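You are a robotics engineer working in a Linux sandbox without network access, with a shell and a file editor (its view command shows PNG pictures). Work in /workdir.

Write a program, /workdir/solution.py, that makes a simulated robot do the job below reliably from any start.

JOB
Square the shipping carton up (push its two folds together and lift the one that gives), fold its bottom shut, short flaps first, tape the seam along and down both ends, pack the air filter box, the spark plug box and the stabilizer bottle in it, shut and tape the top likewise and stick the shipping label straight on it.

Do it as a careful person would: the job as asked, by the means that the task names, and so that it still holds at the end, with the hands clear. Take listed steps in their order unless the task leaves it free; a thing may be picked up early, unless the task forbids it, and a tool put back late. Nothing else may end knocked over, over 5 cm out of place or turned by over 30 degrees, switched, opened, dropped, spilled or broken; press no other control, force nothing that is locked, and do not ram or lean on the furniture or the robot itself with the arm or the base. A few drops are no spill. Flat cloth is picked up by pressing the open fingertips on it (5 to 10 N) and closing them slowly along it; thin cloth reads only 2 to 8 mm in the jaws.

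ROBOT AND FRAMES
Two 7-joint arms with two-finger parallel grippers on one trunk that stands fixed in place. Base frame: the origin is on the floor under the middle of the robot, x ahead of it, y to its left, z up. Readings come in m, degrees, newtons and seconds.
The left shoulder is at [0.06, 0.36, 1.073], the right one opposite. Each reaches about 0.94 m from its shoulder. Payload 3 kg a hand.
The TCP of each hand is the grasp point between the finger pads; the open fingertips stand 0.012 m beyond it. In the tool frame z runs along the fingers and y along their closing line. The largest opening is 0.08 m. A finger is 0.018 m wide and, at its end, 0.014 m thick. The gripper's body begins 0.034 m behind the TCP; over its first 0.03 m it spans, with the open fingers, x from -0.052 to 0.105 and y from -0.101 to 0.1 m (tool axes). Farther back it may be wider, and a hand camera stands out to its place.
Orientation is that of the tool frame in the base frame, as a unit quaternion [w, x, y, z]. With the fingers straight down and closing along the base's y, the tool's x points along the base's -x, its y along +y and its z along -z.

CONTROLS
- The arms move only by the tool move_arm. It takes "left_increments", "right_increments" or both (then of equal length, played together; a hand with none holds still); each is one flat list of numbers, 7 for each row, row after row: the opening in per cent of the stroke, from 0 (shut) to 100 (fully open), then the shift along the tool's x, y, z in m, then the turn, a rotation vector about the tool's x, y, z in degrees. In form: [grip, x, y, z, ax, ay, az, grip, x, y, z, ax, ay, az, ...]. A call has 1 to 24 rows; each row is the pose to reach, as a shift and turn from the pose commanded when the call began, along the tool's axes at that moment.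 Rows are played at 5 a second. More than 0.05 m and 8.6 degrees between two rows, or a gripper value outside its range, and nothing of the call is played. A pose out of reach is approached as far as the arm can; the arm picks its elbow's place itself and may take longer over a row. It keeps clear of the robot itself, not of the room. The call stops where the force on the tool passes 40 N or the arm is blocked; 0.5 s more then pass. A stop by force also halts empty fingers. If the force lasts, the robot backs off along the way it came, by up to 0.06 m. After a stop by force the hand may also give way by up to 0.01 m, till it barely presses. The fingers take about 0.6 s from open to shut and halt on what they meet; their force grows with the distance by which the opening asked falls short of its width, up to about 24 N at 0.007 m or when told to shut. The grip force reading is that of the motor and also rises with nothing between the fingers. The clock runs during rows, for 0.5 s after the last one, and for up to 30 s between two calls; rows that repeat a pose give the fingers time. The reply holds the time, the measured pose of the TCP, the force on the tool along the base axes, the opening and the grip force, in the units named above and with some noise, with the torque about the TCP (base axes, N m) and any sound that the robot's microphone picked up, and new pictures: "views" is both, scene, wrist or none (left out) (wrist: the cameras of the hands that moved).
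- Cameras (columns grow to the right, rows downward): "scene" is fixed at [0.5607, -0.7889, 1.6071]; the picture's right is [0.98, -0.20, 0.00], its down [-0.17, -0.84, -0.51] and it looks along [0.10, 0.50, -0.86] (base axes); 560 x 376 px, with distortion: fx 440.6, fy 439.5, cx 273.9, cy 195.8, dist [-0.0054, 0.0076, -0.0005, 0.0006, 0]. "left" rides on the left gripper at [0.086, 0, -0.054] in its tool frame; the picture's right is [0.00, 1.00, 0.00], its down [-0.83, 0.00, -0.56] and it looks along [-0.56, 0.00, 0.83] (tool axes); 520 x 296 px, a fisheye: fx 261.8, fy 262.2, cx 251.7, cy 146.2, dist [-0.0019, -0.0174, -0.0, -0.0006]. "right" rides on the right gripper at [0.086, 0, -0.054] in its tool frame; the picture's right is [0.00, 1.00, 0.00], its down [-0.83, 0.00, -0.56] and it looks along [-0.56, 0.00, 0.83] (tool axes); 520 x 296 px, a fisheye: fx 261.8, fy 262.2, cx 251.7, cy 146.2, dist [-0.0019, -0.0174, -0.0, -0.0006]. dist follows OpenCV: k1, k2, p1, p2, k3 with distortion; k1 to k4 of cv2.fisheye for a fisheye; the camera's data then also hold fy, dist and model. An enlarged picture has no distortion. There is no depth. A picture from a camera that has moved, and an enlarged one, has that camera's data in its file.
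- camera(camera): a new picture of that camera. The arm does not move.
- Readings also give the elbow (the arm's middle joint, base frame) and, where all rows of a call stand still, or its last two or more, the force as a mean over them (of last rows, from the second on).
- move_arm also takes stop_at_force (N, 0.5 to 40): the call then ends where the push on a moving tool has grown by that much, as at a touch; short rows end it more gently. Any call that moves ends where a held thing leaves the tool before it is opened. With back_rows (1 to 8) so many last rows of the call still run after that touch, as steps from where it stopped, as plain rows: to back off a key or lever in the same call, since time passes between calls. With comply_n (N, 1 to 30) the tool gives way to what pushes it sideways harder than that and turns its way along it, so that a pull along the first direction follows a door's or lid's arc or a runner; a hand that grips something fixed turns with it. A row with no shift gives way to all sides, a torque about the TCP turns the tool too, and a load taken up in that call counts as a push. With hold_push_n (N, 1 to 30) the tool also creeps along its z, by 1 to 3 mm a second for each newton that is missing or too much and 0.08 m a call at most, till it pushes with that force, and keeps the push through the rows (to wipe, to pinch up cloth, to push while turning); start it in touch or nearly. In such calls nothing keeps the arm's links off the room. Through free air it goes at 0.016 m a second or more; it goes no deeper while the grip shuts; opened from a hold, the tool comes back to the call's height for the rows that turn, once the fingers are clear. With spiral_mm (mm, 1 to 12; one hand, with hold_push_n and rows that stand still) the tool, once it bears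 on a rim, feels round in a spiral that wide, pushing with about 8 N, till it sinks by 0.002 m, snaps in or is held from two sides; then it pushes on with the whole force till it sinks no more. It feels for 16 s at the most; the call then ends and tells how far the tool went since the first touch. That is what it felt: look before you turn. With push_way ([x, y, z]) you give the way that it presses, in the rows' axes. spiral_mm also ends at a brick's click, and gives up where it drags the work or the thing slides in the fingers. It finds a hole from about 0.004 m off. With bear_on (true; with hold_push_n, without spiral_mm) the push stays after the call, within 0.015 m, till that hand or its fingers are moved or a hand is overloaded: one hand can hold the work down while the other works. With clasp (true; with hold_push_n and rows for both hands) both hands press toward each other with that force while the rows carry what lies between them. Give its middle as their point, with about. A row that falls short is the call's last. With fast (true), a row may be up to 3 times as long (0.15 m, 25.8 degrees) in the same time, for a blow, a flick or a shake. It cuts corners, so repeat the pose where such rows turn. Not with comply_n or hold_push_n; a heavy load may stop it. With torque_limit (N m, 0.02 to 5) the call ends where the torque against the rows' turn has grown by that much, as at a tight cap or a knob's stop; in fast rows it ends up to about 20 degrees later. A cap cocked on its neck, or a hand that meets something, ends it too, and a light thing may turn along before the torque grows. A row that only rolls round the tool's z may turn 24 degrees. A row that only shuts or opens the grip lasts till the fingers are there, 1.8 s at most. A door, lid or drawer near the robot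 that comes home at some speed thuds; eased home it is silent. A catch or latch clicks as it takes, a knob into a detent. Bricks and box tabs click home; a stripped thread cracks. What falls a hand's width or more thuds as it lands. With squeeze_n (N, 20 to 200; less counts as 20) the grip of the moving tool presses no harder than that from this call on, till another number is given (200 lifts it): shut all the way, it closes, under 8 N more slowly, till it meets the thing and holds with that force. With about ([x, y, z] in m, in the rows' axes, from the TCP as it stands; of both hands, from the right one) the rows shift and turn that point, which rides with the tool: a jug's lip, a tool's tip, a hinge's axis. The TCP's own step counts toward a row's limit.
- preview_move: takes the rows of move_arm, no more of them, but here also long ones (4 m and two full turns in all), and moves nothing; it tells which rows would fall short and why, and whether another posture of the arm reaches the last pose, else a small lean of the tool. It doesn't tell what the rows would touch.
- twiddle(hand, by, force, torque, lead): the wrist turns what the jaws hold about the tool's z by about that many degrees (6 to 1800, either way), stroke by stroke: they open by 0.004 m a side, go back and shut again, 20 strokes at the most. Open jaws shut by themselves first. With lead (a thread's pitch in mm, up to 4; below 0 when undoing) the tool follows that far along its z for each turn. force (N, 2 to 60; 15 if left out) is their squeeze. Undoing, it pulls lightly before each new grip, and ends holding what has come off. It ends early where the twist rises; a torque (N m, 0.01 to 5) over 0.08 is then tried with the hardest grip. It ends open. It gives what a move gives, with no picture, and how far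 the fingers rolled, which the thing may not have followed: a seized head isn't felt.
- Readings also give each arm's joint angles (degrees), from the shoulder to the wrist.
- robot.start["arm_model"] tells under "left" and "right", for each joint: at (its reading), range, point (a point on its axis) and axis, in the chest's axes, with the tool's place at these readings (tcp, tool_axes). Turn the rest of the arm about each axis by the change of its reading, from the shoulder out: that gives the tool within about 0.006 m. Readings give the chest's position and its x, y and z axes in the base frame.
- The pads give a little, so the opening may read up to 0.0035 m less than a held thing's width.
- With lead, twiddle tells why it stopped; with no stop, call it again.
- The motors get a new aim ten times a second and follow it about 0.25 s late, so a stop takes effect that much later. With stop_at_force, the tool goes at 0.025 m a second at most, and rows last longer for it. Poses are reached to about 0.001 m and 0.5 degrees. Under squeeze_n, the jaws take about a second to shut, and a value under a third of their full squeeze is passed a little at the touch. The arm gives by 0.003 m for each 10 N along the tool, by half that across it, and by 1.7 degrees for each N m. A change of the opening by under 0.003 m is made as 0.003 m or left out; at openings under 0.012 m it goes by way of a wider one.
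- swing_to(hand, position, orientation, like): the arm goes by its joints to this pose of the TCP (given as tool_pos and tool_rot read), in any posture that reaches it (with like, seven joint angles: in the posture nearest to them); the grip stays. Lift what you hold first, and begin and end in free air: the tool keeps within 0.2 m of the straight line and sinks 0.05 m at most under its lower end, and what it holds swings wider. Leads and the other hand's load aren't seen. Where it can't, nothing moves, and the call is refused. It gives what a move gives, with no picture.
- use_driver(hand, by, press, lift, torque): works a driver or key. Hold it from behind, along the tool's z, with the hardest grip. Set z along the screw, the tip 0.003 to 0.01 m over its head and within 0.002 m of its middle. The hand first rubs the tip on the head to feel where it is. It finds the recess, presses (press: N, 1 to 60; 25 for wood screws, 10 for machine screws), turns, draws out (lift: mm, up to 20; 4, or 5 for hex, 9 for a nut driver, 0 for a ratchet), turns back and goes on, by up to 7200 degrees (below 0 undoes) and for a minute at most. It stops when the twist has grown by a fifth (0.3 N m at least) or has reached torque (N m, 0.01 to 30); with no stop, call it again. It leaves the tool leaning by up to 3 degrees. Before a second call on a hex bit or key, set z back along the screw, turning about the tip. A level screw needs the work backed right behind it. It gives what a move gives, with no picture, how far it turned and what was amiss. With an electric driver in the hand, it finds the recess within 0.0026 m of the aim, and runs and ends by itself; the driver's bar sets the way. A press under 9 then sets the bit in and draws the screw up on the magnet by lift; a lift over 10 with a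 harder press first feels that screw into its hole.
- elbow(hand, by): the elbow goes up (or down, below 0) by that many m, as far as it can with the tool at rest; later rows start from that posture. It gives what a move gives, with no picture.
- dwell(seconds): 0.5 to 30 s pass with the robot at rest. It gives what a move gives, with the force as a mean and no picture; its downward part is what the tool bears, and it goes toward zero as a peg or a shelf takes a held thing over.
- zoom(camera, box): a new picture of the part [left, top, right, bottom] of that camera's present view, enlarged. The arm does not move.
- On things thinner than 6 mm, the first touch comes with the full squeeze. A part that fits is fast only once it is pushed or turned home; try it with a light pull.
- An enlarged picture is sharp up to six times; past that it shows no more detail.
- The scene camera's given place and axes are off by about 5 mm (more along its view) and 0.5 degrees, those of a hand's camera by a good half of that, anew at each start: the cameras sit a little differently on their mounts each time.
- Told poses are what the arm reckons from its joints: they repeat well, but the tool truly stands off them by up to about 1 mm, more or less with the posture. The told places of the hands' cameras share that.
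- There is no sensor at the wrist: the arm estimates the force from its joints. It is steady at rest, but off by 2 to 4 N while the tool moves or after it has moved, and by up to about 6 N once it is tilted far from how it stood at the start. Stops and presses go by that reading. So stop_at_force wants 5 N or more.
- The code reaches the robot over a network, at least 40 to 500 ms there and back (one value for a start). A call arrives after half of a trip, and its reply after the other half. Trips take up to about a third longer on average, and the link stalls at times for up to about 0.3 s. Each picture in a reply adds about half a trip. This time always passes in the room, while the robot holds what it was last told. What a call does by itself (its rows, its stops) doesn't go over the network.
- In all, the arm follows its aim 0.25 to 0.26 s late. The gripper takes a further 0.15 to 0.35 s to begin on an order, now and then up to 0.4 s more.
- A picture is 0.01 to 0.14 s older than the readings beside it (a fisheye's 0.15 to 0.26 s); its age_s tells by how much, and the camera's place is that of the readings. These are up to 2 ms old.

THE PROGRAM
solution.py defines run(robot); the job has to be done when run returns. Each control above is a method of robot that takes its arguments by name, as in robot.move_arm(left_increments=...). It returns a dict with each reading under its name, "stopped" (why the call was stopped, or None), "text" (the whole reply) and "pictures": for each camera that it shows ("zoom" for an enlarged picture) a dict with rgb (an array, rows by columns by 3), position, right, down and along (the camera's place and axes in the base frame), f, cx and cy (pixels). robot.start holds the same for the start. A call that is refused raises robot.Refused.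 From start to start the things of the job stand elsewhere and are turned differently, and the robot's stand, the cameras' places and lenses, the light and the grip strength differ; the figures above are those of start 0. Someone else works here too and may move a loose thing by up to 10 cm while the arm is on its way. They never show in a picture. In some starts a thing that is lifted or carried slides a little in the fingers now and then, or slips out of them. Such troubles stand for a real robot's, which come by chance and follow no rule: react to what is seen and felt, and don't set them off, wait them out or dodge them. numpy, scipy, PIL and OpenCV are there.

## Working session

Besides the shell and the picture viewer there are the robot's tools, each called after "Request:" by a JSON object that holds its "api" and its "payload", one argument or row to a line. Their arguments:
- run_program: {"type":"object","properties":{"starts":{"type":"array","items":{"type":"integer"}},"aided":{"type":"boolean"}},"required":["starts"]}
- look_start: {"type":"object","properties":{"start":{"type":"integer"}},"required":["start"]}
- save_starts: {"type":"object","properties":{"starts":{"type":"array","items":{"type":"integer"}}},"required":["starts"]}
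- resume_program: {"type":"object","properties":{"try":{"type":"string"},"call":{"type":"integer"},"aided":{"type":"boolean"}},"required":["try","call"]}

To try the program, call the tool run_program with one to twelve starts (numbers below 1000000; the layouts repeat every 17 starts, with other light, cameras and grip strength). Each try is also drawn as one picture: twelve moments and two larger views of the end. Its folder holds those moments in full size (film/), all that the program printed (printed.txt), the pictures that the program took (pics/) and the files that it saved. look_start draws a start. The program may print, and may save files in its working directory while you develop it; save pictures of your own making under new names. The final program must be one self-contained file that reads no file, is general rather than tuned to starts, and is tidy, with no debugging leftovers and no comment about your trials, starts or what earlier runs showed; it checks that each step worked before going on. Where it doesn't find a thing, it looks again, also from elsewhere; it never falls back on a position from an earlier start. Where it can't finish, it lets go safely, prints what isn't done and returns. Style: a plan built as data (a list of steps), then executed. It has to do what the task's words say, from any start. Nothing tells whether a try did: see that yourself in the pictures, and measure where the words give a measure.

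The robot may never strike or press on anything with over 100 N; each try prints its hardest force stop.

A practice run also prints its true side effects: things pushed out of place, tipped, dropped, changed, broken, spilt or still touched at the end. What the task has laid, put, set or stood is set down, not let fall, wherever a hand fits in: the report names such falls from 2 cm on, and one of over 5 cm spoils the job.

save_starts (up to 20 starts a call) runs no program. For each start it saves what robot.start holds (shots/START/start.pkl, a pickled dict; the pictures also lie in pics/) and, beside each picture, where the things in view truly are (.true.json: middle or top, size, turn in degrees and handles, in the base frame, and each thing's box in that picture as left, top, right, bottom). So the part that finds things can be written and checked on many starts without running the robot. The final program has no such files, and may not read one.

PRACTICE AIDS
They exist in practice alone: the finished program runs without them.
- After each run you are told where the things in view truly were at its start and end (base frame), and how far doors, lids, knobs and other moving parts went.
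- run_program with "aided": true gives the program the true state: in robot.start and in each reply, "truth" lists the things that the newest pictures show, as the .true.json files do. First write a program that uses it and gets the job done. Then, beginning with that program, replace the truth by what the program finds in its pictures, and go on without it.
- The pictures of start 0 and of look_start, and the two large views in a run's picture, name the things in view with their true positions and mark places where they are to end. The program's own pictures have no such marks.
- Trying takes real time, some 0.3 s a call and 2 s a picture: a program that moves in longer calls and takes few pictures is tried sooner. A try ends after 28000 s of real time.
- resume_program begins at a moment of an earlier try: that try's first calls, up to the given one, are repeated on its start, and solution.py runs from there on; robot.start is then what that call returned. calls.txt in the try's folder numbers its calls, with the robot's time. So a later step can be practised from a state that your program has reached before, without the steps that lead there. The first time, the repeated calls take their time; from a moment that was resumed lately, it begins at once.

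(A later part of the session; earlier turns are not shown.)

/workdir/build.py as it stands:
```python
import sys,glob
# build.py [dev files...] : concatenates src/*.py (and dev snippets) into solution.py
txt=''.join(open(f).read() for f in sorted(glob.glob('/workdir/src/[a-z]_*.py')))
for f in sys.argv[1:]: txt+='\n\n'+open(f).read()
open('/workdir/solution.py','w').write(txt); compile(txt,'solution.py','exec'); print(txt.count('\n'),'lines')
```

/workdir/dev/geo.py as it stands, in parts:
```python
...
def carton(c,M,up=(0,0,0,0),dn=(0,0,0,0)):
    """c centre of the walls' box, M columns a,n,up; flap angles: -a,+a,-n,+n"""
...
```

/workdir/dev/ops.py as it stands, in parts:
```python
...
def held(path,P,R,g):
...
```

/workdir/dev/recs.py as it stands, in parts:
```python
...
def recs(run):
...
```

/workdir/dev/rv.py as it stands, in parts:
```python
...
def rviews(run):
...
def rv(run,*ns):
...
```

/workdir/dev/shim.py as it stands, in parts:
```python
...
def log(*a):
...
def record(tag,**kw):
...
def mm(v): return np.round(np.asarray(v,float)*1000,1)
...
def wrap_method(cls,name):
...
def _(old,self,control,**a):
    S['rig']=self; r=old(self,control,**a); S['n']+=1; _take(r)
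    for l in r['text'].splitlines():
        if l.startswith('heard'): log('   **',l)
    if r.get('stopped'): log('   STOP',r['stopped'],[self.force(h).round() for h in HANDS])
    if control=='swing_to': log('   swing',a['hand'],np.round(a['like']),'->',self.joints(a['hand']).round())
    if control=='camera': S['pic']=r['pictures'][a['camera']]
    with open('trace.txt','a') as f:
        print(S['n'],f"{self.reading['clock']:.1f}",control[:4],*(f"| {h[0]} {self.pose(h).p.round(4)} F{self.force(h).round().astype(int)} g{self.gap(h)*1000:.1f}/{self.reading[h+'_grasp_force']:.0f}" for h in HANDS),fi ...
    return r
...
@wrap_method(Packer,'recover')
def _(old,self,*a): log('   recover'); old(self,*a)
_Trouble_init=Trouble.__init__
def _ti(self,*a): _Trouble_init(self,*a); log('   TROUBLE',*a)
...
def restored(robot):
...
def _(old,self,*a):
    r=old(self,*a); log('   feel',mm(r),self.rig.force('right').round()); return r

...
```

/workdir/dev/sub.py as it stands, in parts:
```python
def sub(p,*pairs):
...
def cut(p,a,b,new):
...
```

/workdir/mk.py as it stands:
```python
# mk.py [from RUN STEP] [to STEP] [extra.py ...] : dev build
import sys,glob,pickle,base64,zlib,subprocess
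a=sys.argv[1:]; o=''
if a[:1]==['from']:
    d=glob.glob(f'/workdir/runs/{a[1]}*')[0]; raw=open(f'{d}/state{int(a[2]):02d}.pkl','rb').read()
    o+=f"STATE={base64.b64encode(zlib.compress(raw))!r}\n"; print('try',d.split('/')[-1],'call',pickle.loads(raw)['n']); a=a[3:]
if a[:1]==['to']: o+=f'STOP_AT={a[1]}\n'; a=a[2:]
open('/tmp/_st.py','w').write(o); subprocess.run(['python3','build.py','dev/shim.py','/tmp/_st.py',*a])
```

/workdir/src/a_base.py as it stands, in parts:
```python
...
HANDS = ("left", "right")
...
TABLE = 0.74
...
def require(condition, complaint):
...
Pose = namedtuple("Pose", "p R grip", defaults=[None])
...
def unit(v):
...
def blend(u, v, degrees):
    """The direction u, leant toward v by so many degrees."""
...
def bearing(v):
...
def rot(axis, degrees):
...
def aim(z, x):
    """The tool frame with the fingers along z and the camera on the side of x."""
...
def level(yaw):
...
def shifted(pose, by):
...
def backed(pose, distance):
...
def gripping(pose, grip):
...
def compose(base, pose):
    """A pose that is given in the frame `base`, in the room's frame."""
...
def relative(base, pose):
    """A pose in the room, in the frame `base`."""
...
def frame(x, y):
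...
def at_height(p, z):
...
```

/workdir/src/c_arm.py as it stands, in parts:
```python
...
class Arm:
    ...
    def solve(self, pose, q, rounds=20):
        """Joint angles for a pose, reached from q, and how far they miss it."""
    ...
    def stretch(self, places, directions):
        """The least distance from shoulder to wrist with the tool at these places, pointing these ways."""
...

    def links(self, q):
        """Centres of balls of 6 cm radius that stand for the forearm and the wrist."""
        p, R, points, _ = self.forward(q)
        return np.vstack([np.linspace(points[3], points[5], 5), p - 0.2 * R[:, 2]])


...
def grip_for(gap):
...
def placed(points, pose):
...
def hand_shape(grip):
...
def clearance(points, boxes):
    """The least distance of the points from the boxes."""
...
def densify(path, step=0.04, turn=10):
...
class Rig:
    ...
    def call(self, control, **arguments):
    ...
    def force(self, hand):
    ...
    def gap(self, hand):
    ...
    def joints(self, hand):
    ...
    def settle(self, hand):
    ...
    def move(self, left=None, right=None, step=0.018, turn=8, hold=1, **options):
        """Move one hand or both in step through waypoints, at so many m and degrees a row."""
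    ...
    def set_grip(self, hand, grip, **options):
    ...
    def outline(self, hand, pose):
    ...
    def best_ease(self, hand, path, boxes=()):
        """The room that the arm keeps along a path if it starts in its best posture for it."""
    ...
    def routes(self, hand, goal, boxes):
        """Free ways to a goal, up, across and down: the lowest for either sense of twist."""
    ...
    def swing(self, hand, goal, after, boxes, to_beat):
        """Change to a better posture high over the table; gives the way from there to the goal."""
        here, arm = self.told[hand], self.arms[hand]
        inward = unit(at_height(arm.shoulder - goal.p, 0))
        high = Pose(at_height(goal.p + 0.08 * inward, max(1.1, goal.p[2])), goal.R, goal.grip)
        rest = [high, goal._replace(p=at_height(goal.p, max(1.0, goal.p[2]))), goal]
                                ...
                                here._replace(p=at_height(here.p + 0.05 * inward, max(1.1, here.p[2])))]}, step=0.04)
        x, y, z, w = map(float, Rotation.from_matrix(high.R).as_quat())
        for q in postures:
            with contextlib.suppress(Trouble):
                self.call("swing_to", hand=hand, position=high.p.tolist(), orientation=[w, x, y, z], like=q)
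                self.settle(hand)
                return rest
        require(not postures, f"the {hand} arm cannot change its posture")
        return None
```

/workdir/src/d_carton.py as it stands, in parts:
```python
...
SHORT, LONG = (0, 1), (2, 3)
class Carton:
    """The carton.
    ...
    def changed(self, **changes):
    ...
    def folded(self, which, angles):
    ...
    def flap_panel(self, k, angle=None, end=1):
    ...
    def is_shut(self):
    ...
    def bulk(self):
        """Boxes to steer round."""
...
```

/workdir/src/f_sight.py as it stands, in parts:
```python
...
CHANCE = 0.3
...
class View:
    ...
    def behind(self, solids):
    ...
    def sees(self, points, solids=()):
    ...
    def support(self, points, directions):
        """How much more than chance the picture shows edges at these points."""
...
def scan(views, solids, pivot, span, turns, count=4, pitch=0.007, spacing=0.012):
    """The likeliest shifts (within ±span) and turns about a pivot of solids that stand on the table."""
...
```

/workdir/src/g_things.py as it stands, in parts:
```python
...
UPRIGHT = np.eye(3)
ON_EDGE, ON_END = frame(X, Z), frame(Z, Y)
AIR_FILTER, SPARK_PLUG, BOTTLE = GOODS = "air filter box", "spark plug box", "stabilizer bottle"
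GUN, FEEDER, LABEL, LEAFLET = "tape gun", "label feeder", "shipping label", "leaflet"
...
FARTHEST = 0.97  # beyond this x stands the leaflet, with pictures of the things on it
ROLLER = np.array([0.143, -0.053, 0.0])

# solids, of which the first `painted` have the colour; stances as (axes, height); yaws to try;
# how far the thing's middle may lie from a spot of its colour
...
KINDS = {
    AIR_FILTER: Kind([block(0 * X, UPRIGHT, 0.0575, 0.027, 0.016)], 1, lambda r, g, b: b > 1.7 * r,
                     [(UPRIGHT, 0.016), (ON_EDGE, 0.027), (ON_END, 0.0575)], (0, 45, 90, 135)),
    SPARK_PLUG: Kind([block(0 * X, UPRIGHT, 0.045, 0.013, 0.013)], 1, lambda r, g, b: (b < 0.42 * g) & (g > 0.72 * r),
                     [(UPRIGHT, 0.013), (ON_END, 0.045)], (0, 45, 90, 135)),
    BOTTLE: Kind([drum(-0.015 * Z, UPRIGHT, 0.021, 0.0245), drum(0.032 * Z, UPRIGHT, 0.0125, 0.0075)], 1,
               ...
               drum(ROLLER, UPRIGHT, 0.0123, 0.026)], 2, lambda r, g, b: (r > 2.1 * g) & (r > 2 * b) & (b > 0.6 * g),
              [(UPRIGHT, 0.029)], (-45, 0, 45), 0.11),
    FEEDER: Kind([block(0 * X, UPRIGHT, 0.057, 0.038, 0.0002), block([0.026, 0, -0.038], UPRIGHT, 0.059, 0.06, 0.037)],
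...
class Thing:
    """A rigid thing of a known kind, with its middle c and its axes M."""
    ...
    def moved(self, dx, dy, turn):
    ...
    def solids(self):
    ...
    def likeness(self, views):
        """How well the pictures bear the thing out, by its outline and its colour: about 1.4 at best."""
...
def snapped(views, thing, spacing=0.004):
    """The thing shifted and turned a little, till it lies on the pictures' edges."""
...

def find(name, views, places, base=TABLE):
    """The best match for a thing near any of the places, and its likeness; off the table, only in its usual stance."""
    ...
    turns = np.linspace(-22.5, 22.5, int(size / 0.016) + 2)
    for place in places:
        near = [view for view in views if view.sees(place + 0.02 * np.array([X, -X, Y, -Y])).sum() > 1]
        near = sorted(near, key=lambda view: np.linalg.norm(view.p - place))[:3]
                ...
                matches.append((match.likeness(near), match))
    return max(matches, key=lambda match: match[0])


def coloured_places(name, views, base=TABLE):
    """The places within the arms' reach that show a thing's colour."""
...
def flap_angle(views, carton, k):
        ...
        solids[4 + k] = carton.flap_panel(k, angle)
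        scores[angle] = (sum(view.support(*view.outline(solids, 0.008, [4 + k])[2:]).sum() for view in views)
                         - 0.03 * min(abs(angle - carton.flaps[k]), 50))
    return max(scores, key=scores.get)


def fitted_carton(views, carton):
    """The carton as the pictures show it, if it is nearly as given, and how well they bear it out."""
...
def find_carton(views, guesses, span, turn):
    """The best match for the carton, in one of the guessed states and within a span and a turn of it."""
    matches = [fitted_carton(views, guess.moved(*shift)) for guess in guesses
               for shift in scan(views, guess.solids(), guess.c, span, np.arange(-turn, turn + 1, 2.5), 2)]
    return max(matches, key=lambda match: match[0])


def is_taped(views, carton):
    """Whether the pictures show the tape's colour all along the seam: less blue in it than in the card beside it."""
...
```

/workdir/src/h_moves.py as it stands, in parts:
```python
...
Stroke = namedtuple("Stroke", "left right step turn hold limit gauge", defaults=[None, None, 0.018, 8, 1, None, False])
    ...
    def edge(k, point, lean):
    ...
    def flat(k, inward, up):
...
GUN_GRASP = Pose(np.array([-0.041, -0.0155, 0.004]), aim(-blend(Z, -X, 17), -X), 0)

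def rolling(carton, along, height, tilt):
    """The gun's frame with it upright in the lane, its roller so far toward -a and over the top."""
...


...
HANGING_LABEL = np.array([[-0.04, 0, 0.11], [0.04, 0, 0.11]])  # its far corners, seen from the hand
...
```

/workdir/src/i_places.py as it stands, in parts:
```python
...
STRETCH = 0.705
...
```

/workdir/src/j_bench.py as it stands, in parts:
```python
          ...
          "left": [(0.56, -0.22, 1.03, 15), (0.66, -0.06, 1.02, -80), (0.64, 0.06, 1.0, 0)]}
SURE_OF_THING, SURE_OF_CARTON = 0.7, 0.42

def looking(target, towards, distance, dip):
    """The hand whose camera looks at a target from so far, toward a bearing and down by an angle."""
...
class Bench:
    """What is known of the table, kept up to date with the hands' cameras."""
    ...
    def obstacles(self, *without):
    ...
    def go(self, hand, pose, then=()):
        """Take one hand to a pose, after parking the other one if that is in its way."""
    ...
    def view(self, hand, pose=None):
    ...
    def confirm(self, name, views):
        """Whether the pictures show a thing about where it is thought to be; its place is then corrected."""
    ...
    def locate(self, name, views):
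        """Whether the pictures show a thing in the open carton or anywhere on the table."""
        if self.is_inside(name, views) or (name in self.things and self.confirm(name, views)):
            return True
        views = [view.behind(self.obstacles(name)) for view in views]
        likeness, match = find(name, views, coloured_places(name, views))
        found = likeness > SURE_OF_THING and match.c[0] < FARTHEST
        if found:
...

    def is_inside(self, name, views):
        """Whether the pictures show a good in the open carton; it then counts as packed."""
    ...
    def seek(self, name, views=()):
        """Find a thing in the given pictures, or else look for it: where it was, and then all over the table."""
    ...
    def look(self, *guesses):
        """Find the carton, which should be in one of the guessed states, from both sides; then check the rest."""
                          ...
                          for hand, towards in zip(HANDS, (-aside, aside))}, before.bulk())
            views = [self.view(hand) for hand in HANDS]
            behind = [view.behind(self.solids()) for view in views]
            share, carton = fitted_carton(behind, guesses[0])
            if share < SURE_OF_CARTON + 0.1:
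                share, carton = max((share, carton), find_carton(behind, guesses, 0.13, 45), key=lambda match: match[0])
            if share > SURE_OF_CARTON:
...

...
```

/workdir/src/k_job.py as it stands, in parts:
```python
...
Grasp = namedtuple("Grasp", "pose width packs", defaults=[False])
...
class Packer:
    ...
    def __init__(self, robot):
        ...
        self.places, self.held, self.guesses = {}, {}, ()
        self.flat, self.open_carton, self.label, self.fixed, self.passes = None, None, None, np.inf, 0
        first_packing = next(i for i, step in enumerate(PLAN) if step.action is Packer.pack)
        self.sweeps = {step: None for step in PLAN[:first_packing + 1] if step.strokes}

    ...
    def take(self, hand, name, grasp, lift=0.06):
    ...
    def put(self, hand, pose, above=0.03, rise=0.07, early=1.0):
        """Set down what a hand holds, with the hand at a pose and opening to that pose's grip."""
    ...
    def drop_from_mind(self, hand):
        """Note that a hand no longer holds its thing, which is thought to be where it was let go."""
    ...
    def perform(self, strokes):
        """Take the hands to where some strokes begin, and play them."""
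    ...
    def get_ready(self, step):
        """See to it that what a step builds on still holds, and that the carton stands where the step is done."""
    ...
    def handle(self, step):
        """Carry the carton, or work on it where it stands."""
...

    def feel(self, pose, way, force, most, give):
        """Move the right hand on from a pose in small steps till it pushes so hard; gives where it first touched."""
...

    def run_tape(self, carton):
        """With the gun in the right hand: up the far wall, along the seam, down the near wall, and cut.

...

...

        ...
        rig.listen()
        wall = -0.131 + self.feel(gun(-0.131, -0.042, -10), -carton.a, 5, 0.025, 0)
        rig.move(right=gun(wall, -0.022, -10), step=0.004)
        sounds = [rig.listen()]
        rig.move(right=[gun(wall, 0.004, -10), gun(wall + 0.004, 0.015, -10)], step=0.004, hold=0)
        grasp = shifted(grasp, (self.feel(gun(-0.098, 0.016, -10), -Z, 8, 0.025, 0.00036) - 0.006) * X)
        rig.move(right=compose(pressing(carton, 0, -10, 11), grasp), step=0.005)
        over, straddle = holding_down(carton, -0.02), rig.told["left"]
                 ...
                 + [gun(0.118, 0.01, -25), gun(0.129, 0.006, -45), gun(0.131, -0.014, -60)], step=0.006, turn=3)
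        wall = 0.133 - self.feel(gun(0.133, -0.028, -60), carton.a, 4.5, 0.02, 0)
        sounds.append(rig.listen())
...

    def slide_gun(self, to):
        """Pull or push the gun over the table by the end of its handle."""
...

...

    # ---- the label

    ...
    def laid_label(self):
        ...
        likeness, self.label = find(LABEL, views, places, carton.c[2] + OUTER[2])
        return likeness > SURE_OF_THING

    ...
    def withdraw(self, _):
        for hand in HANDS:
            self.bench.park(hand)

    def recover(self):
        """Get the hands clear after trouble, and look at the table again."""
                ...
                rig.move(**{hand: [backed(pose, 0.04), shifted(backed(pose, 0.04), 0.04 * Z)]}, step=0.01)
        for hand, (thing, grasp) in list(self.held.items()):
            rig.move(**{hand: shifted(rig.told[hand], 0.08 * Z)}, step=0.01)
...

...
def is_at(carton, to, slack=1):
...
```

View /workdir/v/a.png

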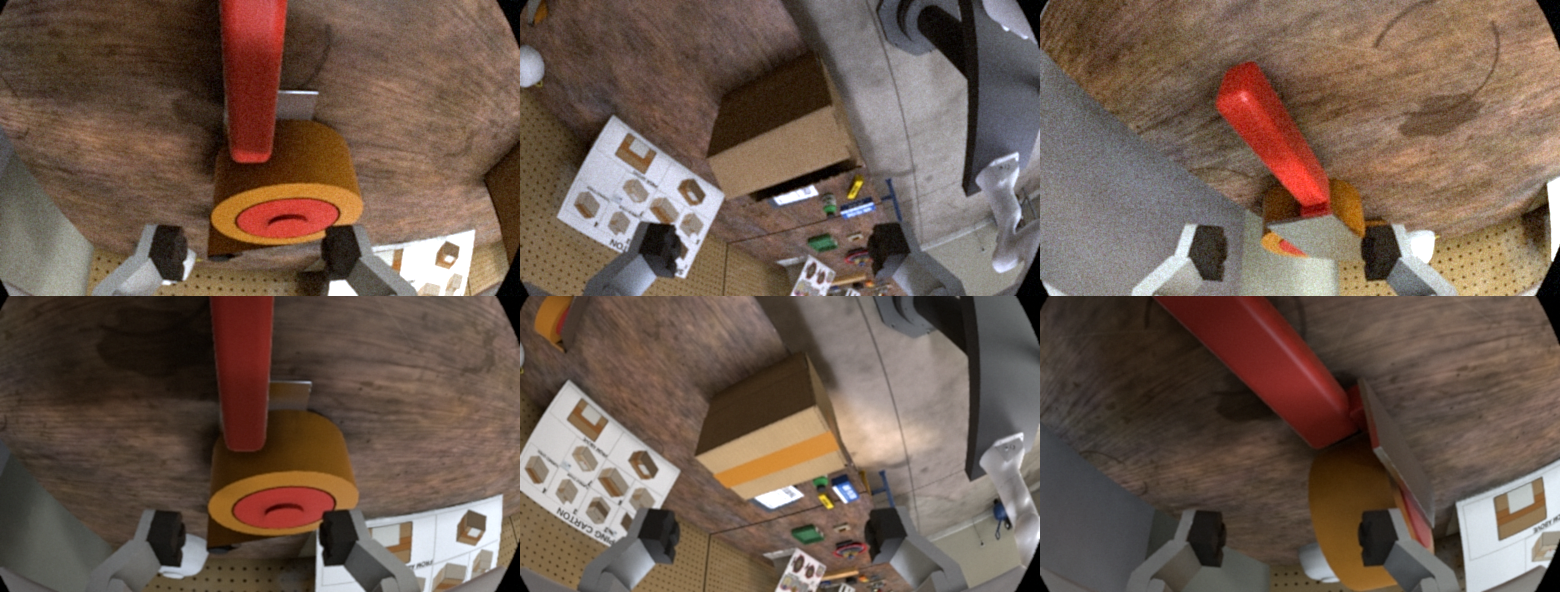

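```bash
cd /workdir; cat dev/evl.py | head -30; cat > /tmp/t.py <<'E'
exec(open('/workdir/dev/rv.py').read().split("if __name__")[0])
for run in ('075_start9','075_start0','075_start4','075_start10'):
    V=rviews(run); R=[r for r in recs(run) if r['tag']=='look']
    for r in R:
        vs=[v for v in V if v.n>r['n']][:2]; g=Carton(**r['guesses'][0])
        if not(g.u[2]>.9 and not g.is_shut()): continue
        vs=[v.behind([s for t in v.things.values() for s in t.solids()]) for v in vs]
        sh,K=fitted_carton(vs,g); out=[]
        for k in range(4):
            if k<2 and K.flaps[2:].min()>25: continue
            S=K.solids(); sc={}
            for a in range(-75,103,3):
                S[4+k]=K.flap_panel(k,a); sc[a]=sum(v.support(*v.outline(S,0.008,[4+k])[2:]).sum() for v in vs)
            near=max((s,a) for a,s in sc.items() if abs(a-g.flaps[k])<10); far=max((s,a) for a,s in sc.items() if abs(a-g.flaps[k])>=15)
            out.append(f'{near[1]}:{near[0]:.0f}/{far[1]}:{far[0]:.0f}')
        print(run[4:],r['n'],*out)
E
python3 /tmp/t.py
```

```text
exec(open('/workdir/dev/rv.py').read())
def looks(run):
    R=recs(run); V={v.n:v for v in rviews(run)}; out=[]
    for i,r in enumerate(R):
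        if r['tag']=='look' and i+2<len(R) and R[i+1]['tag']==R[i+2]['tag']=='pic':
            vs=[V[R[i+1]['n']],V[R[i+2]['n']]]; sol=[s for t in vs[0].things.values() for s in t.solids()]
            out.append(([v.behind(sol) for v in vs],[Carton(**g) for g in r['guesses']],{**vs[0].T,**vs[1].T}))
    return out
def err(k,T):
    W=np.array([s.c for s in k.solids()[:4]]); P=[np.array(T[n]['centre']) for n in ('shipping carton','back wall','left wall','right wall') if n in T]
    E=np.array([W[np.linalg.norm(W-t,axis=1).argmin()]-t for t in P]); return (E.mean(0)*1000).round(1), round(1000*np.linalg.norm(E,axis=1).max(),1)
start9 93 3:54/-36:6 0:60/-15:1 0:80/-42:39 0:63/-75:16
start9 107 87:57/9:50 87:57/9:47 0:73/-42:36 -3:81/42:72
start9 120 84:44/-27:55 84:41/-12:23 -3:91/87:41 0:92/87:47
start9 131 45:92/66:75 45:97/30:78
start9 179 81:17/54:82 93:15/54:75
start0 87 3:47/-15:3 0:55/-15:3 0:69/-42:29 0:55/-75:13
start0 101 84:52/9:30 87:55/9:48 0:58/-42:27 0:75/39:60
start0 114 84:36/-33:26 87:37/9:15 -3:90/84:32 0:84/84:36
start0 125 45:87/30:71 45:97/66:67
start0 165 99:25/54:82 93:24/54:74
start0 173 54:92/-39:65 54:100/36:79
start0 181 54:92/-39:65 54:102/36:79
start0 190 54:95/-39:65 54:99/36:79
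start4 82 0:58/90:9 0:61/-24:21 0:77/-51:9 0:50/-33:15
start4 96 87:50/6:34 87:56/-30:51 0:64/-51:18 -3:74/42:50
start4 108 84:39/-30:30 87:40/42:24 -3:96/-18:36 0:84/87:42
start4 119 45:89/66:68 45:92/66:66
start4 219 0:49/-60:12 0:56/-15:7 0:75/-57:26 0:63/-15:26
start4 229 -45:57/-60:27 -45:70/-3:30 0:50/-57:24 0:75/81:25
start4 242 -45:82/-12:35 -48:53/-30:49 -3:82/90:35 0:71/87:51
start4 252 -45:82/-9:36 -48:63/-30:53 -48:102/-12:63 -48:87/-15:59
start4 316 -45:84/-9:35 -51:51/-30:44 -18:98/-39:38 -18:74/102:40
start4 328 -45:70/-30:47 -45:81/-30:55 -18:103/-63:69 -18:90/-36:46
start4 342 87:76/-33:29 87:76/57:36 -21:100/-63:72 -18:96/42:61
start4 355 84:45/-27:42 87:57/24:43 -18:96/-36:45 -18:79/54:41
start4 367 45:92/63:65 45:98/66:70
start10 81 3:52/93:4 0:52/-15:4 0:81/-51:34 0:51/-15:11
start10 95 87:54/9:35 87:56/9:52 -3:74/-51:35 -3:80/42:61
start10 108 84:41/-36:41 87:40/-3:31 -3:95/-18:43 0:90/90:31
start10 119 45:95/63:65 45:101/21:79
start10 200 0:52/-15:10 0:59/-15:13 0:78/-63:32 -3:55/-15:42
start10 210 -45:64/-6:24 -45:70/-3:29 0:55/-63:31 0:65/-18:41
start10 223 -45:85/-12:40 -45:51/-30:51 -3:85/84:32 3:78/84:41
start10 234 -45:83/-9:41 -45:62/-27:51 -48:99/-15:61 -48:84/-15:54
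```

```bash
cd /workdir; cat > /tmp/t.py <<'E'
exec(open('/workdir/dev/rv.py').read().split("if __name__")[0])
D=[]
for run in ('075_start9','075_start0','075_start4','075_start10'):
    V=rviews(run); R=[r for r in recs(run) if r['tag']=='look']
    for r in R:
        vs=[v for v in V if v.n>r['n']][:2]; g=Carton(**r['guesses'][0])
        if not(g.u[2]>.9 and not g.is_shut()) or g.flaps[2:].max()>80: continue
        vs=[v.behind([s for t in v.things.values() for s in t.solids()]) for v in vs]
        sh,K=fitted_carton(vs,g)
        if abs(K.flaps-g.flaps).max()>20: K=K.changed(flaps=g.flaps)
        for k in range(4):
            if k<2 and K.flaps[2:].min()>25: continue
            S=K.solids(); rows=[]
            for a in range(-75,103,3):
                S[4+k]=K.flap_panel(k,a); s=np.concatenate([v.support(*v.outline(S,0.008,[4+k])[2:]) for v in vs]); rows.append((a,s.sum(),len(s)))
            D.append((run,r['n'],k,K.flaps[k],np.array(rows)))
for c in (0,.1,.2,.25,.3,.35,.4):
    m=[]
    for run,n,k,a,R in D:
        s=R[:,1]-c*R[:,2]; m.append(s[abs(R[:,0]-a)<7].max()-s[abs(R[:,0]-a)>=15].max())
    print(c,np.sort(m)[:10].round(),np.median(m).round())
E
python3 /tmp/t.py
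```

```text
0 [-12.  -0.   3.   4.   4.   4.   5.   7.   7.   8.] 34.0
0.1 [-3.  7.  7.  8.  8.  8.  8. 10. 11. 11.] 33.0
0.2 [ 5. 10. 10. 10. 11. 11. 11. 13. 14. 14.] 32.0
0.25 [ 8. 10. 10. 11. 12. 12. 12. 13. 14. 15.] 31.0
0.3 [ 7. 10. 11. 12. 14. 14. 14. 14. 15. 15.] 30.0
0.35 [ 5. 10. 10. 13. 13. 15. 15. 15. 15. 16.] 28.0
0.4 [ 3.  7.  9. 10. 10. 10. 14. 14. 14. 15.] 26.0
```

```bash
cd /workdir; cp -r src bak/src_0520; cat > /tmp/p.py <<'E'
exec(open('dev/sub.py').read())
sub('src/g_things.py',
'''        scores[angle] = (sum(view.support(*view.outline(solids, 0.008, [4 + k])[2:]).sum() for view in views)
                         - 0.03 * min(abs(angle - carton.flaps[k]), 50))''',
'''        scores[angle] = (sum((view.support(*view.outline(solids, 0.008, [4 + k])[2:]) - CHANCE).sum() for view in views)
                         - 0.06 * min(abs(angle - carton.flaps[k]), 50))''',
'''              [(UPRIGHT, 0.029)], (-45, 0, 45), 0.11),''',
'''              [(UPRIGHT, 0.029), (rot(Y, -3.8) @ frame(X, -Y), 0.027), (rot(Y, -6.5) @ ON_EDGE, 0.046),
               (rot(Y, -20.5) @ frame(X, -Z), 0.05)], (0, 45, -45, 90, -90, 135, -135, 180), 0.11),''',
'''ROLLER = np.array([0.143, -0.053, 0.0])
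''','''ROLLER = np.array([0.143, -0.053, 0.0])
LIKELY, CERTAIN = 0.7, 1.15  # likenesses of a thing to what the pictures show
''')
cut('src/g_things.py','''    for place in places:
        near = [view''','''    return max(matches, key=lambda match: match[0])


def coloured''','''    for (M, height), yaw, place in itertools.product(stances, kind.yaws, places):
        near = [view for view in views if view.sees(place + 0.02 * np.array([X, -X, Y, -Y])).sum() > 1]
        near = sorted(near, key=lambda view: np.linalg.norm(view.p - place))[:3]
        thing = Thing(name, at_height(place, base + height), level(yaw) @ M)
        if not near or (name == BOTTLE and M is UPRIGHT and yaw) or (name == GUN and max(matches, key=first)[0] > CERTAIN):
            continue
        for shift in scan(near, thing.solids(), thing.c, kind.span, turns, 1 + (size > 0.2), 0.005, size / 20):
            match = snapped(near, thing.moved(*shift))
            matches.append((match.likeness(near), match))
''')
s=open('src/g_things.py').read().replace('key=lambda match: match[0]','key=first'); open('src/g_things.py','w').write(s)
s=open('src/j_bench.py').read().replace('key=lambda match: match[0]','key=first').replace('SURE_OF_THING, SURE_OF_CARTON = 0.7, 0.42','SURE_OF_CARTON = 0.42').replace('SURE_OF_THING','LIKELY'); open('src/j_bench.py','w').write(s)
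s=open('src/k_job.py').read().replace('SURE_OF_THING','LIKELY'); open('src/k_job.py','w').write(s)
E
cat dev/sub.py; grep -n "first" src/*.py | cut -c1-150
```

```text
def sub(p,*pairs):
    p='/workdir/'+p; s=open(p).read()
    for a,b in zip(pairs[::2],pairs[1::2]):
        assert a in s,(p,a); s=s.replace(a,b)
    open(p,'w').write(s)
def cut(p,a,b,new):
    p='/workdir/'+p; s=open(p).read(); i=s.index(a); j=s.index(b,i) if b else len(s); open(p,'w').write(s[:i]+new+s[j:])
src/c_arm.py:228:        for first in range(0, count, size):
src/c_arm.py:233:                    float(v) for row in poses[first:first + size]
src/c_arm.py:238:                self.told[hand] = poses[first:first + size][-1]
src/g_things.py:13:# solids, of which the first `painted` have the colour; stances as (axes, height); yaws to try;
src/h_moves.py:82:        first = max(20, carton.skew)
src/h_moves.py:83:        up = 0.0085 if first > 50 else 0.001
src/h_moves.py:84:        start = [pair((0, 1), rising, [(first, 0.02, up)]),
src/h_moves.py:85:                 pair((0, 1), rising, [(first, -0.003, up), (first, -0.002, 0)], step=0.004)]
src/h_moves.py:160:    first = carton.flaps[:2].min() - 8
src/h_moves.py:161:    return [pair(SHORT, push, [(first, 0.03, 0.01)]), pair(SHORT, push, np.linspace(first, 135, 14), step=0.01),
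src/h_moves.py:172:    first = carton.flaps[2:].min() - 12
src/h_moves.py:173:    return [pair((3, 2), push, [(first, 0.01)]), pair((3, 2), push, [first, first + 20], step=0.008),
src/h_moves.py:174:            pair((3, 2), push, np.linspace(first + 20, 84, 9), step=0.005, hold=0, limit=24),
src/h_moves.py:185:    first = carton.flaps[list(sides)].max() + 14
src/h_moves.py:186:    return [pair(sides, press, [(first, 0.05)]), pair(sides, press, [first], step=0.015),
src/h_moves.py:187:            pair(sides, press, np.linspace(first, widest, 9), step=0.01, hold=10),
src/i_places.py:20:def part(items, first, last):
src/i_places.py:21:    return items[int(first * len(items)):int(np.ceil(last * len(items)))]
src/i_places.py:48:        self.first, self.paths, self.eases = steps[0].after(carton), [], {}
src/i_places.py:63:        return Pose(self.first.c + [dx, dy, 0] - level(turn) @ self.first.c, level(turn))
src/i_places.py:92:                return self.first.moved(*shift)
src/j_bench.py:47:        """Take both hands to where their paths begin; the right one first if it is on the left one's side."""
src/k_job.py:14:    """The ways to take a good from above, the best first."""
src/k_job.py:59:        first_packing = next(i for i, step in enumerate(PLAN) if step.action is Packer.pack)
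src/k_job.py:60:        self.sweeps = {step: None for step in PLAN[:first_packing + 1] if step.strokes}
src/k_job.py:72:        """Whether a step could be done, at the first attempt or a later one."""
src/k_job.py:163:        """Move a good out of the way and off the wanted points; where others hem it in, move those first."""
src/k_job.py:295:        """Move the right hand on from a pose in small steps till it pushes so hard; gives where it first touched."""
```

```bash
cd /workdir; cat > /tmp/p.py <<'E'
exec(open('dev/sub.py').read())
sub('src/g_things.py',
'''        scores[angle] = (sum(view.support(*view.outline(solids, 0.008, [4 + k])[2:]).sum() for view in views)
                         - 0.03 * min(abs(angle - carton.flaps[k]), 50))''',
'''        scores[angle] = (sum((view.support(*view.outline(solids, 0.008, [4 + k])[2:]) - CHANCE).sum() for view in views)
                         - 0.06 * min(abs(angle - carton.flaps[k]), 50))''',
'''              [(UPRIGHT, 0.029)], (-45, 0, 45), 0.11),''',
'''              [(UPRIGHT, 0.029), (rot(Y, -3.8) @ frame(X, -Y), 0.027), (rot(Y, -6.5) @ ON_EDGE, 0.046),
               (rot(Y, -20.5) @ frame(X, -Z), 0.05)], (0, 45, -45, 90, -90, 135, -135, 180), 0.11),''',
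'''ROLLER = np.array([0.143, -0.053, 0.0])
''','''ROLLER = np.array([0.143, -0.053, 0.0])
LIKELY, CERTAIN = 0.7, 1.15  # likenesses of a thing to what the pictures show
''',
'''def find(name, views''','''def best_of(matches):
    return max(matches, key=lambda match: match[0])


def find(name, views''',
'''    matches = [fitted_carton(views, guess.moved(*shift)) for guess in guesses
               for shift in scan(views, guess.solids(), guess.c, span, np.arange(-turn, turn + 1, 2.5), 2)]
    return max(matches, key=lambda match: match[0])
''','''    return best_of(fitted_carton(views, guess.moved(*shift)) for guess in guesses
                   for shift in scan(views, guess.solids(), guess.c, span, np.arange(-turn, turn + 1, 2.5), 2))
''')
cut('src/g_things.py','''    for place in places:
        near = [view''','''

def coloured''','''    for (M, height), yaw, place in itertools.product(stances, kind.yaws, places):
        near = [view for view in views if view.sees(place + 0.02 * np.array([X, -X, Y, -Y])).sum() > 1]
        near = sorted(near, key=lambda view: np.linalg.norm(view.p - place))[:3]
        thing = Thing(name, at_height(place, base + height), level(yaw) @ M)
        if not near or (name == BOTTLE and M is UPRIGHT and yaw) or (name == GUN and best_of(matches)[0] > CERTAIN):
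            continue
        for shift in scan(near, thing.solids(), thing.c, kind.span, turns, 1 + (size > 0.2), 0.005, size / 20):
            match = snapped(near, thing.moved(*shift))
            matches.append((match.likeness(near), match))
    return best_of(matches)
''')
for f in ('src/j_bench.py','src/k_job.py'):
    s=open(f).read().replace('SURE_OF_THING, SURE_OF_CARTON = 0.7, 0.42','SURE_OF_CARTON = 0.42').replace('SURE_OF_THING','LIKELY'); open(f,'w').write(s)
sub('src/j_bench.py',
'''max((share, carton), find_carton(behind, guesses, 0.13, 45), key=lambda match: match[0])''','''best_of([(share, carton), find_carton(behind, guesses, 0.13, 45)])''',
'''        if self.is_inside(name, views) or (name in self.things and self.confirm(name, views)):
            return True
        views = [view.behind(self.obstacles(name)) for view in views]
        likeness, match = find(name, views, coloured_places(name, views))
''','''        if self.is_inside(name, views):
            return True
        views = [view.behind(self.obstacles(name)) for view in views]
        match = snapped(views, self.things[name]) if name in self.things else None
        likeness = match.likeness(views) if match else 0
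        if likeness < CERTAIN:
            likeness, match = best_of([(likeness + 0.05, match), find(name, views, coloured_places(name, views))])
''',
'''            views = [self.view(hand) for hand in HANDS]
''','''            for hand in HANDS:
                self.rig.straighten(hand)
            views = [self.view(hand) for hand in HANDS]
''')
sub('src/c_arm.py',
'''    def links(self, q):''','''    def plain_posture(self, pose):
        """The posture for a pose with the elbow straight up."""
        q = np.array([bearing(pose.p - self.shoulder), 20, 0, 110, 0, 60, -45])
        for _ in range(4):
            q, _ = self.solve(pose, q * [1, 1, 0, 1, 1, 1, 1], 30)
        return q

    def links(self, q):''',
'''        x, y, z, w = map(float, Rotation.from_matrix(high.R).as_quat())
        for q in postures:
            with contextlib.suppress(Trouble):
                self.call("swing_to", hand=hand, position=high.p.tolist(), orientation=[w, x, y, z], like=q)
                self.settle(hand)
                return rest
        require(not postures, f"the {hand} arm cannot change its posture")
        return None
''','''            require(any(self.swing_to(hand, high, q) for q in postures), f"the {hand} arm cannot change its posture")
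        return rest if postures else None

    def swing_to(self, hand, pose, posture):
        """Whether the arm could go to a pose by its joints."""
        x, y, z, w = map(float, Rotation.from_matrix(pose.R).as_quat())
        with contextlib.suppress(Trouble):
            self.call("swing_to", hand=hand, position=pose.p.tolist(), orientation=[w, x, y, z], like=list(map(float, posture)))
            self.settle(hand)
            return True
        return False

    def straighten(self, hand):
        """With the hand high over the table, bring an elbow that has wandered aside back up."""
        if abs(self.joints(hand)[2]) > 50:
            self.swing_to(hand, self.told[hand], self.arms[hand].plain_posture(self.told[hand]))
''')
sub('src/h_moves.py','''def rolling(carton''','''def by_the_tail(gun, lean, side):
    """The hand over the end of the gun's handle and leaning away from the roller; side 1 turns its camera toward that."""
    ahead = unit(at_height(gun.M[:, 0], 0))
    return Pose(gun.c + gun.M @ [-0.135, -0.0155, 0] + 0.004 * Z, aim(-blend(Z, -ahead, lean), side * ahead), 70)


HANGING_GUN = np.array([depth * blend(Z, X, angle) + aside * Y
                        for depth in (0.17, 0.28) for angle in (-30, 0, 30) for aside in (-0.05, 0.05)])


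def laying_gun(gun, side):
    """The hand sets the hanging gun on its roller and lets it down flat."""
    ahead = gun.M[:, 0]
    return [gripping(shifted(by_the_tail(gun, 20 + angle / 3, side), 0.29 * (ahead + blend(-ahead, Z, angle))), 0)
            for angle in (85, 70, 55, 40, 25, 12, 3)]


def toppling(gun, way, toward):
    """The shut fingers, leaning toward the robot, push over the gun that stands on edge."""
    top = gun.solids()[2].c + 0.046 * Z
    return [Pose(top + on * way + up * Z, aim(-blend(Z, toward, 15), toward), 0)
            for on, up in ((-0.06, 0.05), (-0.06, 0), (0.035, 0), (0.035, 0.05))]


def rolling(carton''')
cut('src/k_job.py','''    def feel(self''','''    def run_tape''','''    def feel(self, pose, way, force, by_ear=False):
        """Move the right hand on from a pose in small steps till it pushes so hard, or the tape is heard to take.

        Gives how far it went and how hard it pushes.
        """
        rig, gone = self.rig, 0.0
        rig.move(right=pose, step=0.006, hold=3)
        idle = rig.force("right")
        while (push := (idle - rig.force("right")) @ way) < force and not (by_ear and "rip" in rig.heard):
            require(gone < 0.033, "the tape gun does not meet the carton")
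            gone += 0.003 if push < 1.5 else 0.0015
            rig.move(right=shifted(pose, gone * way), hold=3)
        return gone, push

''')
sub('src/k_job.py',
'''        wall = -0.131 + self.feel(gun(-0.131, -0.042, -10), -carton.a, 5, 0.025, 0)
        rig.move(right=gun(wall, -0.022, -10), step=0.004)
''','''        wall = -0.127 + self.feel(gun(-0.131, -0.042, -10), -carton.a, 7, by_ear=True)[0]
        rig.move(right=[gun(wall, -0.042, -10), gun(wall, -0.022, -10)], step=0.004)
''',
'''        grasp = shifted(grasp, (self.feel(gun(-0.098, 0.016, -10), -Z, 8, 0.025, 0.00036) - 0.006) * X)
''','''        gone, push = self.feel(gun(-0.098, 0.016, -10), -Z, 8)
        grasp = shifted(grasp, (gone - 0.00036 * push - 0.006) * X)
''',
'''self.feel(gun(0.133, -0.028, -60), carton.a, 4.5, 0.02, 0)''','''self.feel(gun(0.133, -0.028, -60), carton.a, 4.5)[0]''',
'''        self.flat, self.open_carton, self.label, self.fixed, self.passes = None, None, None, np.inf, 0
''','''        self.flat, self.open_carton, self.label, self.fixed = None, None, None, np.inf
        self.gun_home, self.unbroken, self.passes = None, None, 0
''')
cut('src/k_job.py','''    def slide_gun''','''    # ---- the label''','''    def take_gun(self, pose, lift):
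        gun = self.bench.things[GUN]
        self.take("right", GUN, Grasp(relative(gun.pose, pose), 0.022), lift)
        self.gun_home = self.gun_home or self.held["right"][0]

    def slide_gun(self, to):
        """Pull or push the gun over the table by the end of its handle."""
        self.take_gun(by_the_tail(self.bench.things[GUN], 20, -1), 0)
        self.rig.move(right=gripping(by_the_tail(to, 20, -1), 0), step=0.01, turn=3)
        self.put("right", by_the_tail(to, 20, -1), 0)

    def topple_gun(self):
        """Push the gun over, if there is room so that its right side comes up."""
        bench, gun = self.bench, self.bench.things[GUN]
        way = -unit(at_height(gun.M[:, 2], 0))
        if clearance(gun.solids()[2].c + 0.085 * way, bench.obstacles(GUN)) < 0.05 or (gun.c + 0.085 * way)[1] < -0.85:
            way = -way
        path = toppling(gun, way, unit(at_height(self.rig.arms["right"].shoulder - gun.c, 0)))
        self.perform([Stroke(right=path[:1]), Stroke(right=path[1:], step=0.008, limit=15)])
        bench.things[GUN] = gun.moved(*0.06 * way[:2], 0)
        bench.seek(GUN)

    def relay_gun(self, to):
        """Lift the gun by the end of its handle, so that it hangs, and lay it down at a place, right side up."""
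        bench, rig, gun = self.bench, self.rig, self.bench.things[GUN]
        boxes, flip = bench.obstacles(GUN), np.sign(gun.M[2, 2])
        ways = [(by_the_tail(gun, lean, side), side * flip) for side, leans in ((-1, (20, 0, -15)), (1, (20, 0, 40))) for lean in leans]
        room, (pose, side) = best_of(
            (min(rig.best_ease("right", [shifted(pose, 0.33 * Z), pose], boxes), rig.best_ease("right", laying_gun(to, side), boxes),
                 2000 * clearance(placed(hand_shape(70), pose), boxes), 20), (pose, side)) for pose, side in ways)
        require(room > 2, "the tape gun lies out of reach")
        self.take_gun(pose, 0.33)
        rig.load["right"], path, last = HANGING_GUN, laying_gun(to, side), by_the_tail(to, 20, side)
        bench.go("right", path[0], path)
        self.held["right"] = to, Grasp(relative(to.pose, last), 0.022)
        rig.move(right=path, step=0.012, turn=3)
        self.put("right", last, 0)
        bench.seek(GUN)

    def return_gun(self):
        """See to it that the gun lies where it was taken from, wherever and however it may have fallen."""
        bench, home = self.bench, self.gun_home
        if home and not is_at(bench.things[GUN], home, 2):
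            if not is_at(bench.things[GUN], home, 8):
                bench.seek(GUN)
            if abs(bench.things[GUN].M[2, 2]) < 0.5:
                self.topple_gun()
                require(abs(bench.things[GUN].M[2, 2]) > 0.5, "the tape gun still stands on edge")
            (self.slide_gun if is_at(bench.things[GUN], home, 8) else self.relay_gun)(home)
            require(is_at(bench.things[GUN], home, 3), "the tape gun is not back in its place")
        self.gun_home = None

    def tape(self, step):
        bench, arm = self.bench, self.rig.arms["right"]
        if self.unbroken is None:
            self.return_gun()
            self.get_ready(step)
            near = bench.things[GUN]
            while arm.stretch(*compose(near.pose, Pose(GUN_GRASP.p, GUN_GRASP.R[:, 2]))[:2]) > STRETCH - 0.01:
                near = near.moved(*0.01 * unit((arm.shoulder - near.c)[:2]), 0)
            if near is not bench.things[GUN]:
                self.slide_gun(near)
            pose = compose(bench.things[GUN].pose, gripping(GUN_GRASP, 70))
            self.take_gun(pose, 0.06)
            self.guesses = bench.carton.folded(range(4), 90), bench.carton
            self.unbroken = self.run_tape(bench.carton)
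            self.put("right", shifted(compose(self.held["right"][0].pose, gripping(GUN_GRASP, 70)), 0.001 * Z), 0.04)
        self.return_gun()
        views = bench.look(bench.carton.folded(range(4), 90))
        taped, unbroken, self.unbroken, self.passes = is_taped(views, bench.carton), self.unbroken, None, self.passes + 1
        if not taped:
            bench.carton = bench.carton.folded(LONG, 45)
        require(taped and (unbroken or self.passes > 2), "the tape does not run from wall to wall")
        bench.carton, self.passes = step.after(bench.carton), 0

''')
cut('src/k_job.py','''    def recover(self''','''        for hand, (thing, grasp) in list''','''    def back_off(self, hand):
        """Whether an empty hand could let go and draw back."""
        rig, pose = self.rig, self.rig.told[hand]
        with contextlib.suppress(Trouble):
            if hand not in self.held and pose.p[2] < TABLE + 0.29:
                pose = gripping(pose, max(pose.grip, grip_for(rig.gap(hand) + 0.02)))
                rig.move(**{hand: pose}, hold=4)
                rig.move(**{hand: [backed(pose, 0.04), shifted(backed(pose, 0.04), 0.04 * Z)]}, step=0.01)
            return True
        return False

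    def recover(self):
        """Get the hands clear after trouble, and look at the table again."""
        rig, bench = self.rig, self.bench
        if rig.load["left"] is HANGING_LABEL and rig.gap("left") > 0.0001:
            rig.settle("left")
            return
        for hand in HANDS:
            rig.settle(hand)
            if hand in self.held and rig.gap(hand) < self.held[hand][1].width - 0.008:
                self.drop_from_mind(hand)
            if hand not in self.held:
                rig.load[hand] = np.zeros((0, 3))
        for hand in [hand for hand in HANDS if not self.back_off(hand)]:
            self.back_off(hand)
''')
sub('dev/shim.py',"r=old(self,*a); log('   feel',mm(r),self.rig.force('right').round()); return r","r=old(self,*a,**k); log('   feel',mm(r[0]),round(r[1],1),'gap',mm(self.rig.gap('right'))); return r","def _(old,self,*a):\n    r=old(self,*a,**k); log('   feel'","def _(old,self,*a,**k):\n    r=old(self,*a,**k); log('   feel'",
"""g{self.gap(h)*1000:.1f}/{self.reading[h+'_grasp_force']:.0f}\"""","""g{self.gap(h)*1000:.1f}/{self.reading[h+'_grasp_force']:.0f} q{self.joints(h).round().astype(int)}\"""")
E
python3 /tmp/p.py && python3 build.py && cat > /tmp/t.py <<'E'
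exec(open('/workdir/dev/rv.py').read().split("if __name__")[0])
for run,nss in (('075_start0',([131],[168,169],[171],[176,177])),('075_start9',([241],[255,256],[258],[263,264]))):
    for ns in nss:
        vs=rv(run,*ns); t0=time.time(); vs=[v.behind(v.K.bulk()) for v in vs]; pl=coloured_places(GUN,vs); l,m=find(GUN,vs,pl); t=vs[-1].T.get('red tape gun')
        print(run,ns,len(pl),round(l,2),m and (m.c,round(bearing(m.M[:,0])),m.M[2].round(2)),t and (t['centre'],t['yaw'],t['tilt']),f'{time.time()-t0:.1f}s')
for run in ('075_start0','075_start4','075_start9','075_start10'):
    vs=rviews(run); K=vs[8].K; M={v.hand:v.mount for v in vs[7:30]}; vs=vs[:7]
    for v in vs: v.mount=M[v.hand]
    t0=time.time(); vs=[v.behind(K.bulk()) for v in vs]; pl=coloured_places(GUN,vs); l,m=find(GUN,vs,pl); print(run,len(pl),round(l,2),m.c,m.M[2],f'{time.time()-t0:.1f}s')
E
python3 /tmp/t.py
```

```text
2168 lines
075_start0 [131] 2 1.4 (array([ 0.757, -0.691,  0.769]), 14, array([0., 0., 1.])) ([0.756, -0.693, 0.769], 13.0, 0) 0.4s
075_start0 [168, 169] 3 1.16 (array([ 0.792, -0.855,  0.767]), -4, array([ 0.07,  0.  , -1.  ])) None 9.2s
075_start0 [171] 1 0.87 (array([ 0.787, -0.843,  0.786]), -1, array([0.11, 0.99, 0.  ])) ([0.796, -0.862, 0.767], -2.0, 176) 9.4s
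075_start0 [176, 177] 2 1.15 (array([ 0.791, -0.854,  0.767]), -1, array([ 0.07,  0.  , -1.  ])) None 5.1s
075_start9 [241] 2 1.61 (array([ 0.859, -0.654,  0.769]), 3, array([0., 0., 1.])) ([0.86, -0.654, 0.769], 2.0, 0) 0.3s
075_start9 [255, 256] 3 0.94 (array([ 0.831, -0.706,  0.769]), -22, array([0., 0., 1.])) None 30.6s
075_start9 [258] 1 1.2 (array([ 0.665, -0.708,  0.767]), -170, array([ 0.07,  0.  , -1.  ])) ([0.839, -0.682, 0.786], 16.0, 90) 4.9s
075_start9 [263, 264] 3 0.94 (array([ 0.827, -0.689,  0.767]), 16, array([ 0.07,  0.  , -1.  ])) None 30.2s
075_start0 5 1.47 [ 0.757 -0.692  0.769] [0. 0. 1.] 0.8s
075_start4 2 1.62 [ 0.834 -0.781  0.769] [0. 0. 1.] 0.5s
075_start9 4 1.61 [ 0.878 -0.667  0.769] [0. 0. 1.] 0.7s
075_start10 5 1.65 [ 0.739 -0.702  0.769] [0. 0. 1.] 0.8s
```

```bash
cd /workdir; cat > dev/drop.py <<'E'
def true_gun():
    t=FRESH.get('red tape gun')
    if not t: return None
    c,h=np.array(t['centre']),np.array(t['handles'][0]); o=[]
    for i,(M,z) in enumerate(KINDS[GUN].stances):
        M=level(t['yaw'])@M; o.append((np.linalg.norm(c+M@[-.0933,-.0175,0]-h)+abs(c[2]-TABLE-z)+abs(np.degrees(np.arccos(M[2,2]))-t['tilt'])/2000,i,M))
    e,i,M=min(o,key=lambda x:x[0]); log('   truth',c,t['yaw'],t['tilt'],h,'stance',i,'err',mm(e))
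    return Thing(GUN,c,M)
_seek=Bench.seek
def seek(self,name,views=()):
    if name!=GUN or not TRUE: return _seek(self,name,views)
    if views: return
    self.rig.call('camera',camera='scene'); t=true_gun(); c=(t or self.things[GUN]).c+np.r_[RNG.uniform(-.04,.04,2),0]; record('gunlook')
    for d in (-35,0,35):
        pose=looking(at_height(c,TABLE),bearing(c-self.rig.arms['right'].shoulder)+d,0.4,54)
        while clearance(self.rig.outline('right',pose),self.obstacles())<0.03: pose=shifted(pose,.03*Z)
        with contextlib.suppress(Trouble): self.view('right',pose)
    self.things[GUN]=true_gun() or self.things[GUN]; self.doubted.discard(GUN)
Bench.seek=seek
for n in ('topple_gun','relay_gun','slide_gun'):
    wrap_method(Packer,n)(lambda old,self,*a,n=n:(log('  ',n),old(self,*a),log('   ',n,'done gap',mm(self.rig.gap('right')),self.rig.force('right').round())))
def run(robot):
    P,i=restored(robot); g,b=P.rig,P.bench
    for f in FRACTIONS:
        log('== drop at',f)
        for k in range(4):
            try:
                if k: P.recover(); P.return_gun()
                P.take_gun(compose(b.things[GUN].pose,gripping(GUN_GRASP,70)),0.06)
                goal=compose(rolling(b.carton,-0.14,0.05,-10),GUN_GRASP); r=next(g.routes('right',goal,b.obstacles())); r=densify([g.told['right']]+r,0.03,6)
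                g.move(right=r[:int(f*len(r))+1],step=0.045,turn=8.4,hold=0); log('   let go at',g.pose('right').p); g.set_grip('right',100); break
            except Trouble: pass
        for k in range(4):
            try: P.recover(); P.return_gun(); break
            except Trouble: pass
        else: return
        g.call('camera',camera='scene'); log('   END'); true_gun()
E
cat > /tmp/e.py <<'E'
TRUE=True; RNG=np.random.default_rng(0); FRACTIONS=(0.25,0.45,0.6,0.35,0.8,0.95)
E
python3 mk.py from 075_start0 8 dev/drop.py /tmp/e.py
```

```text
2324 lines
try 075_start0 call 129
```

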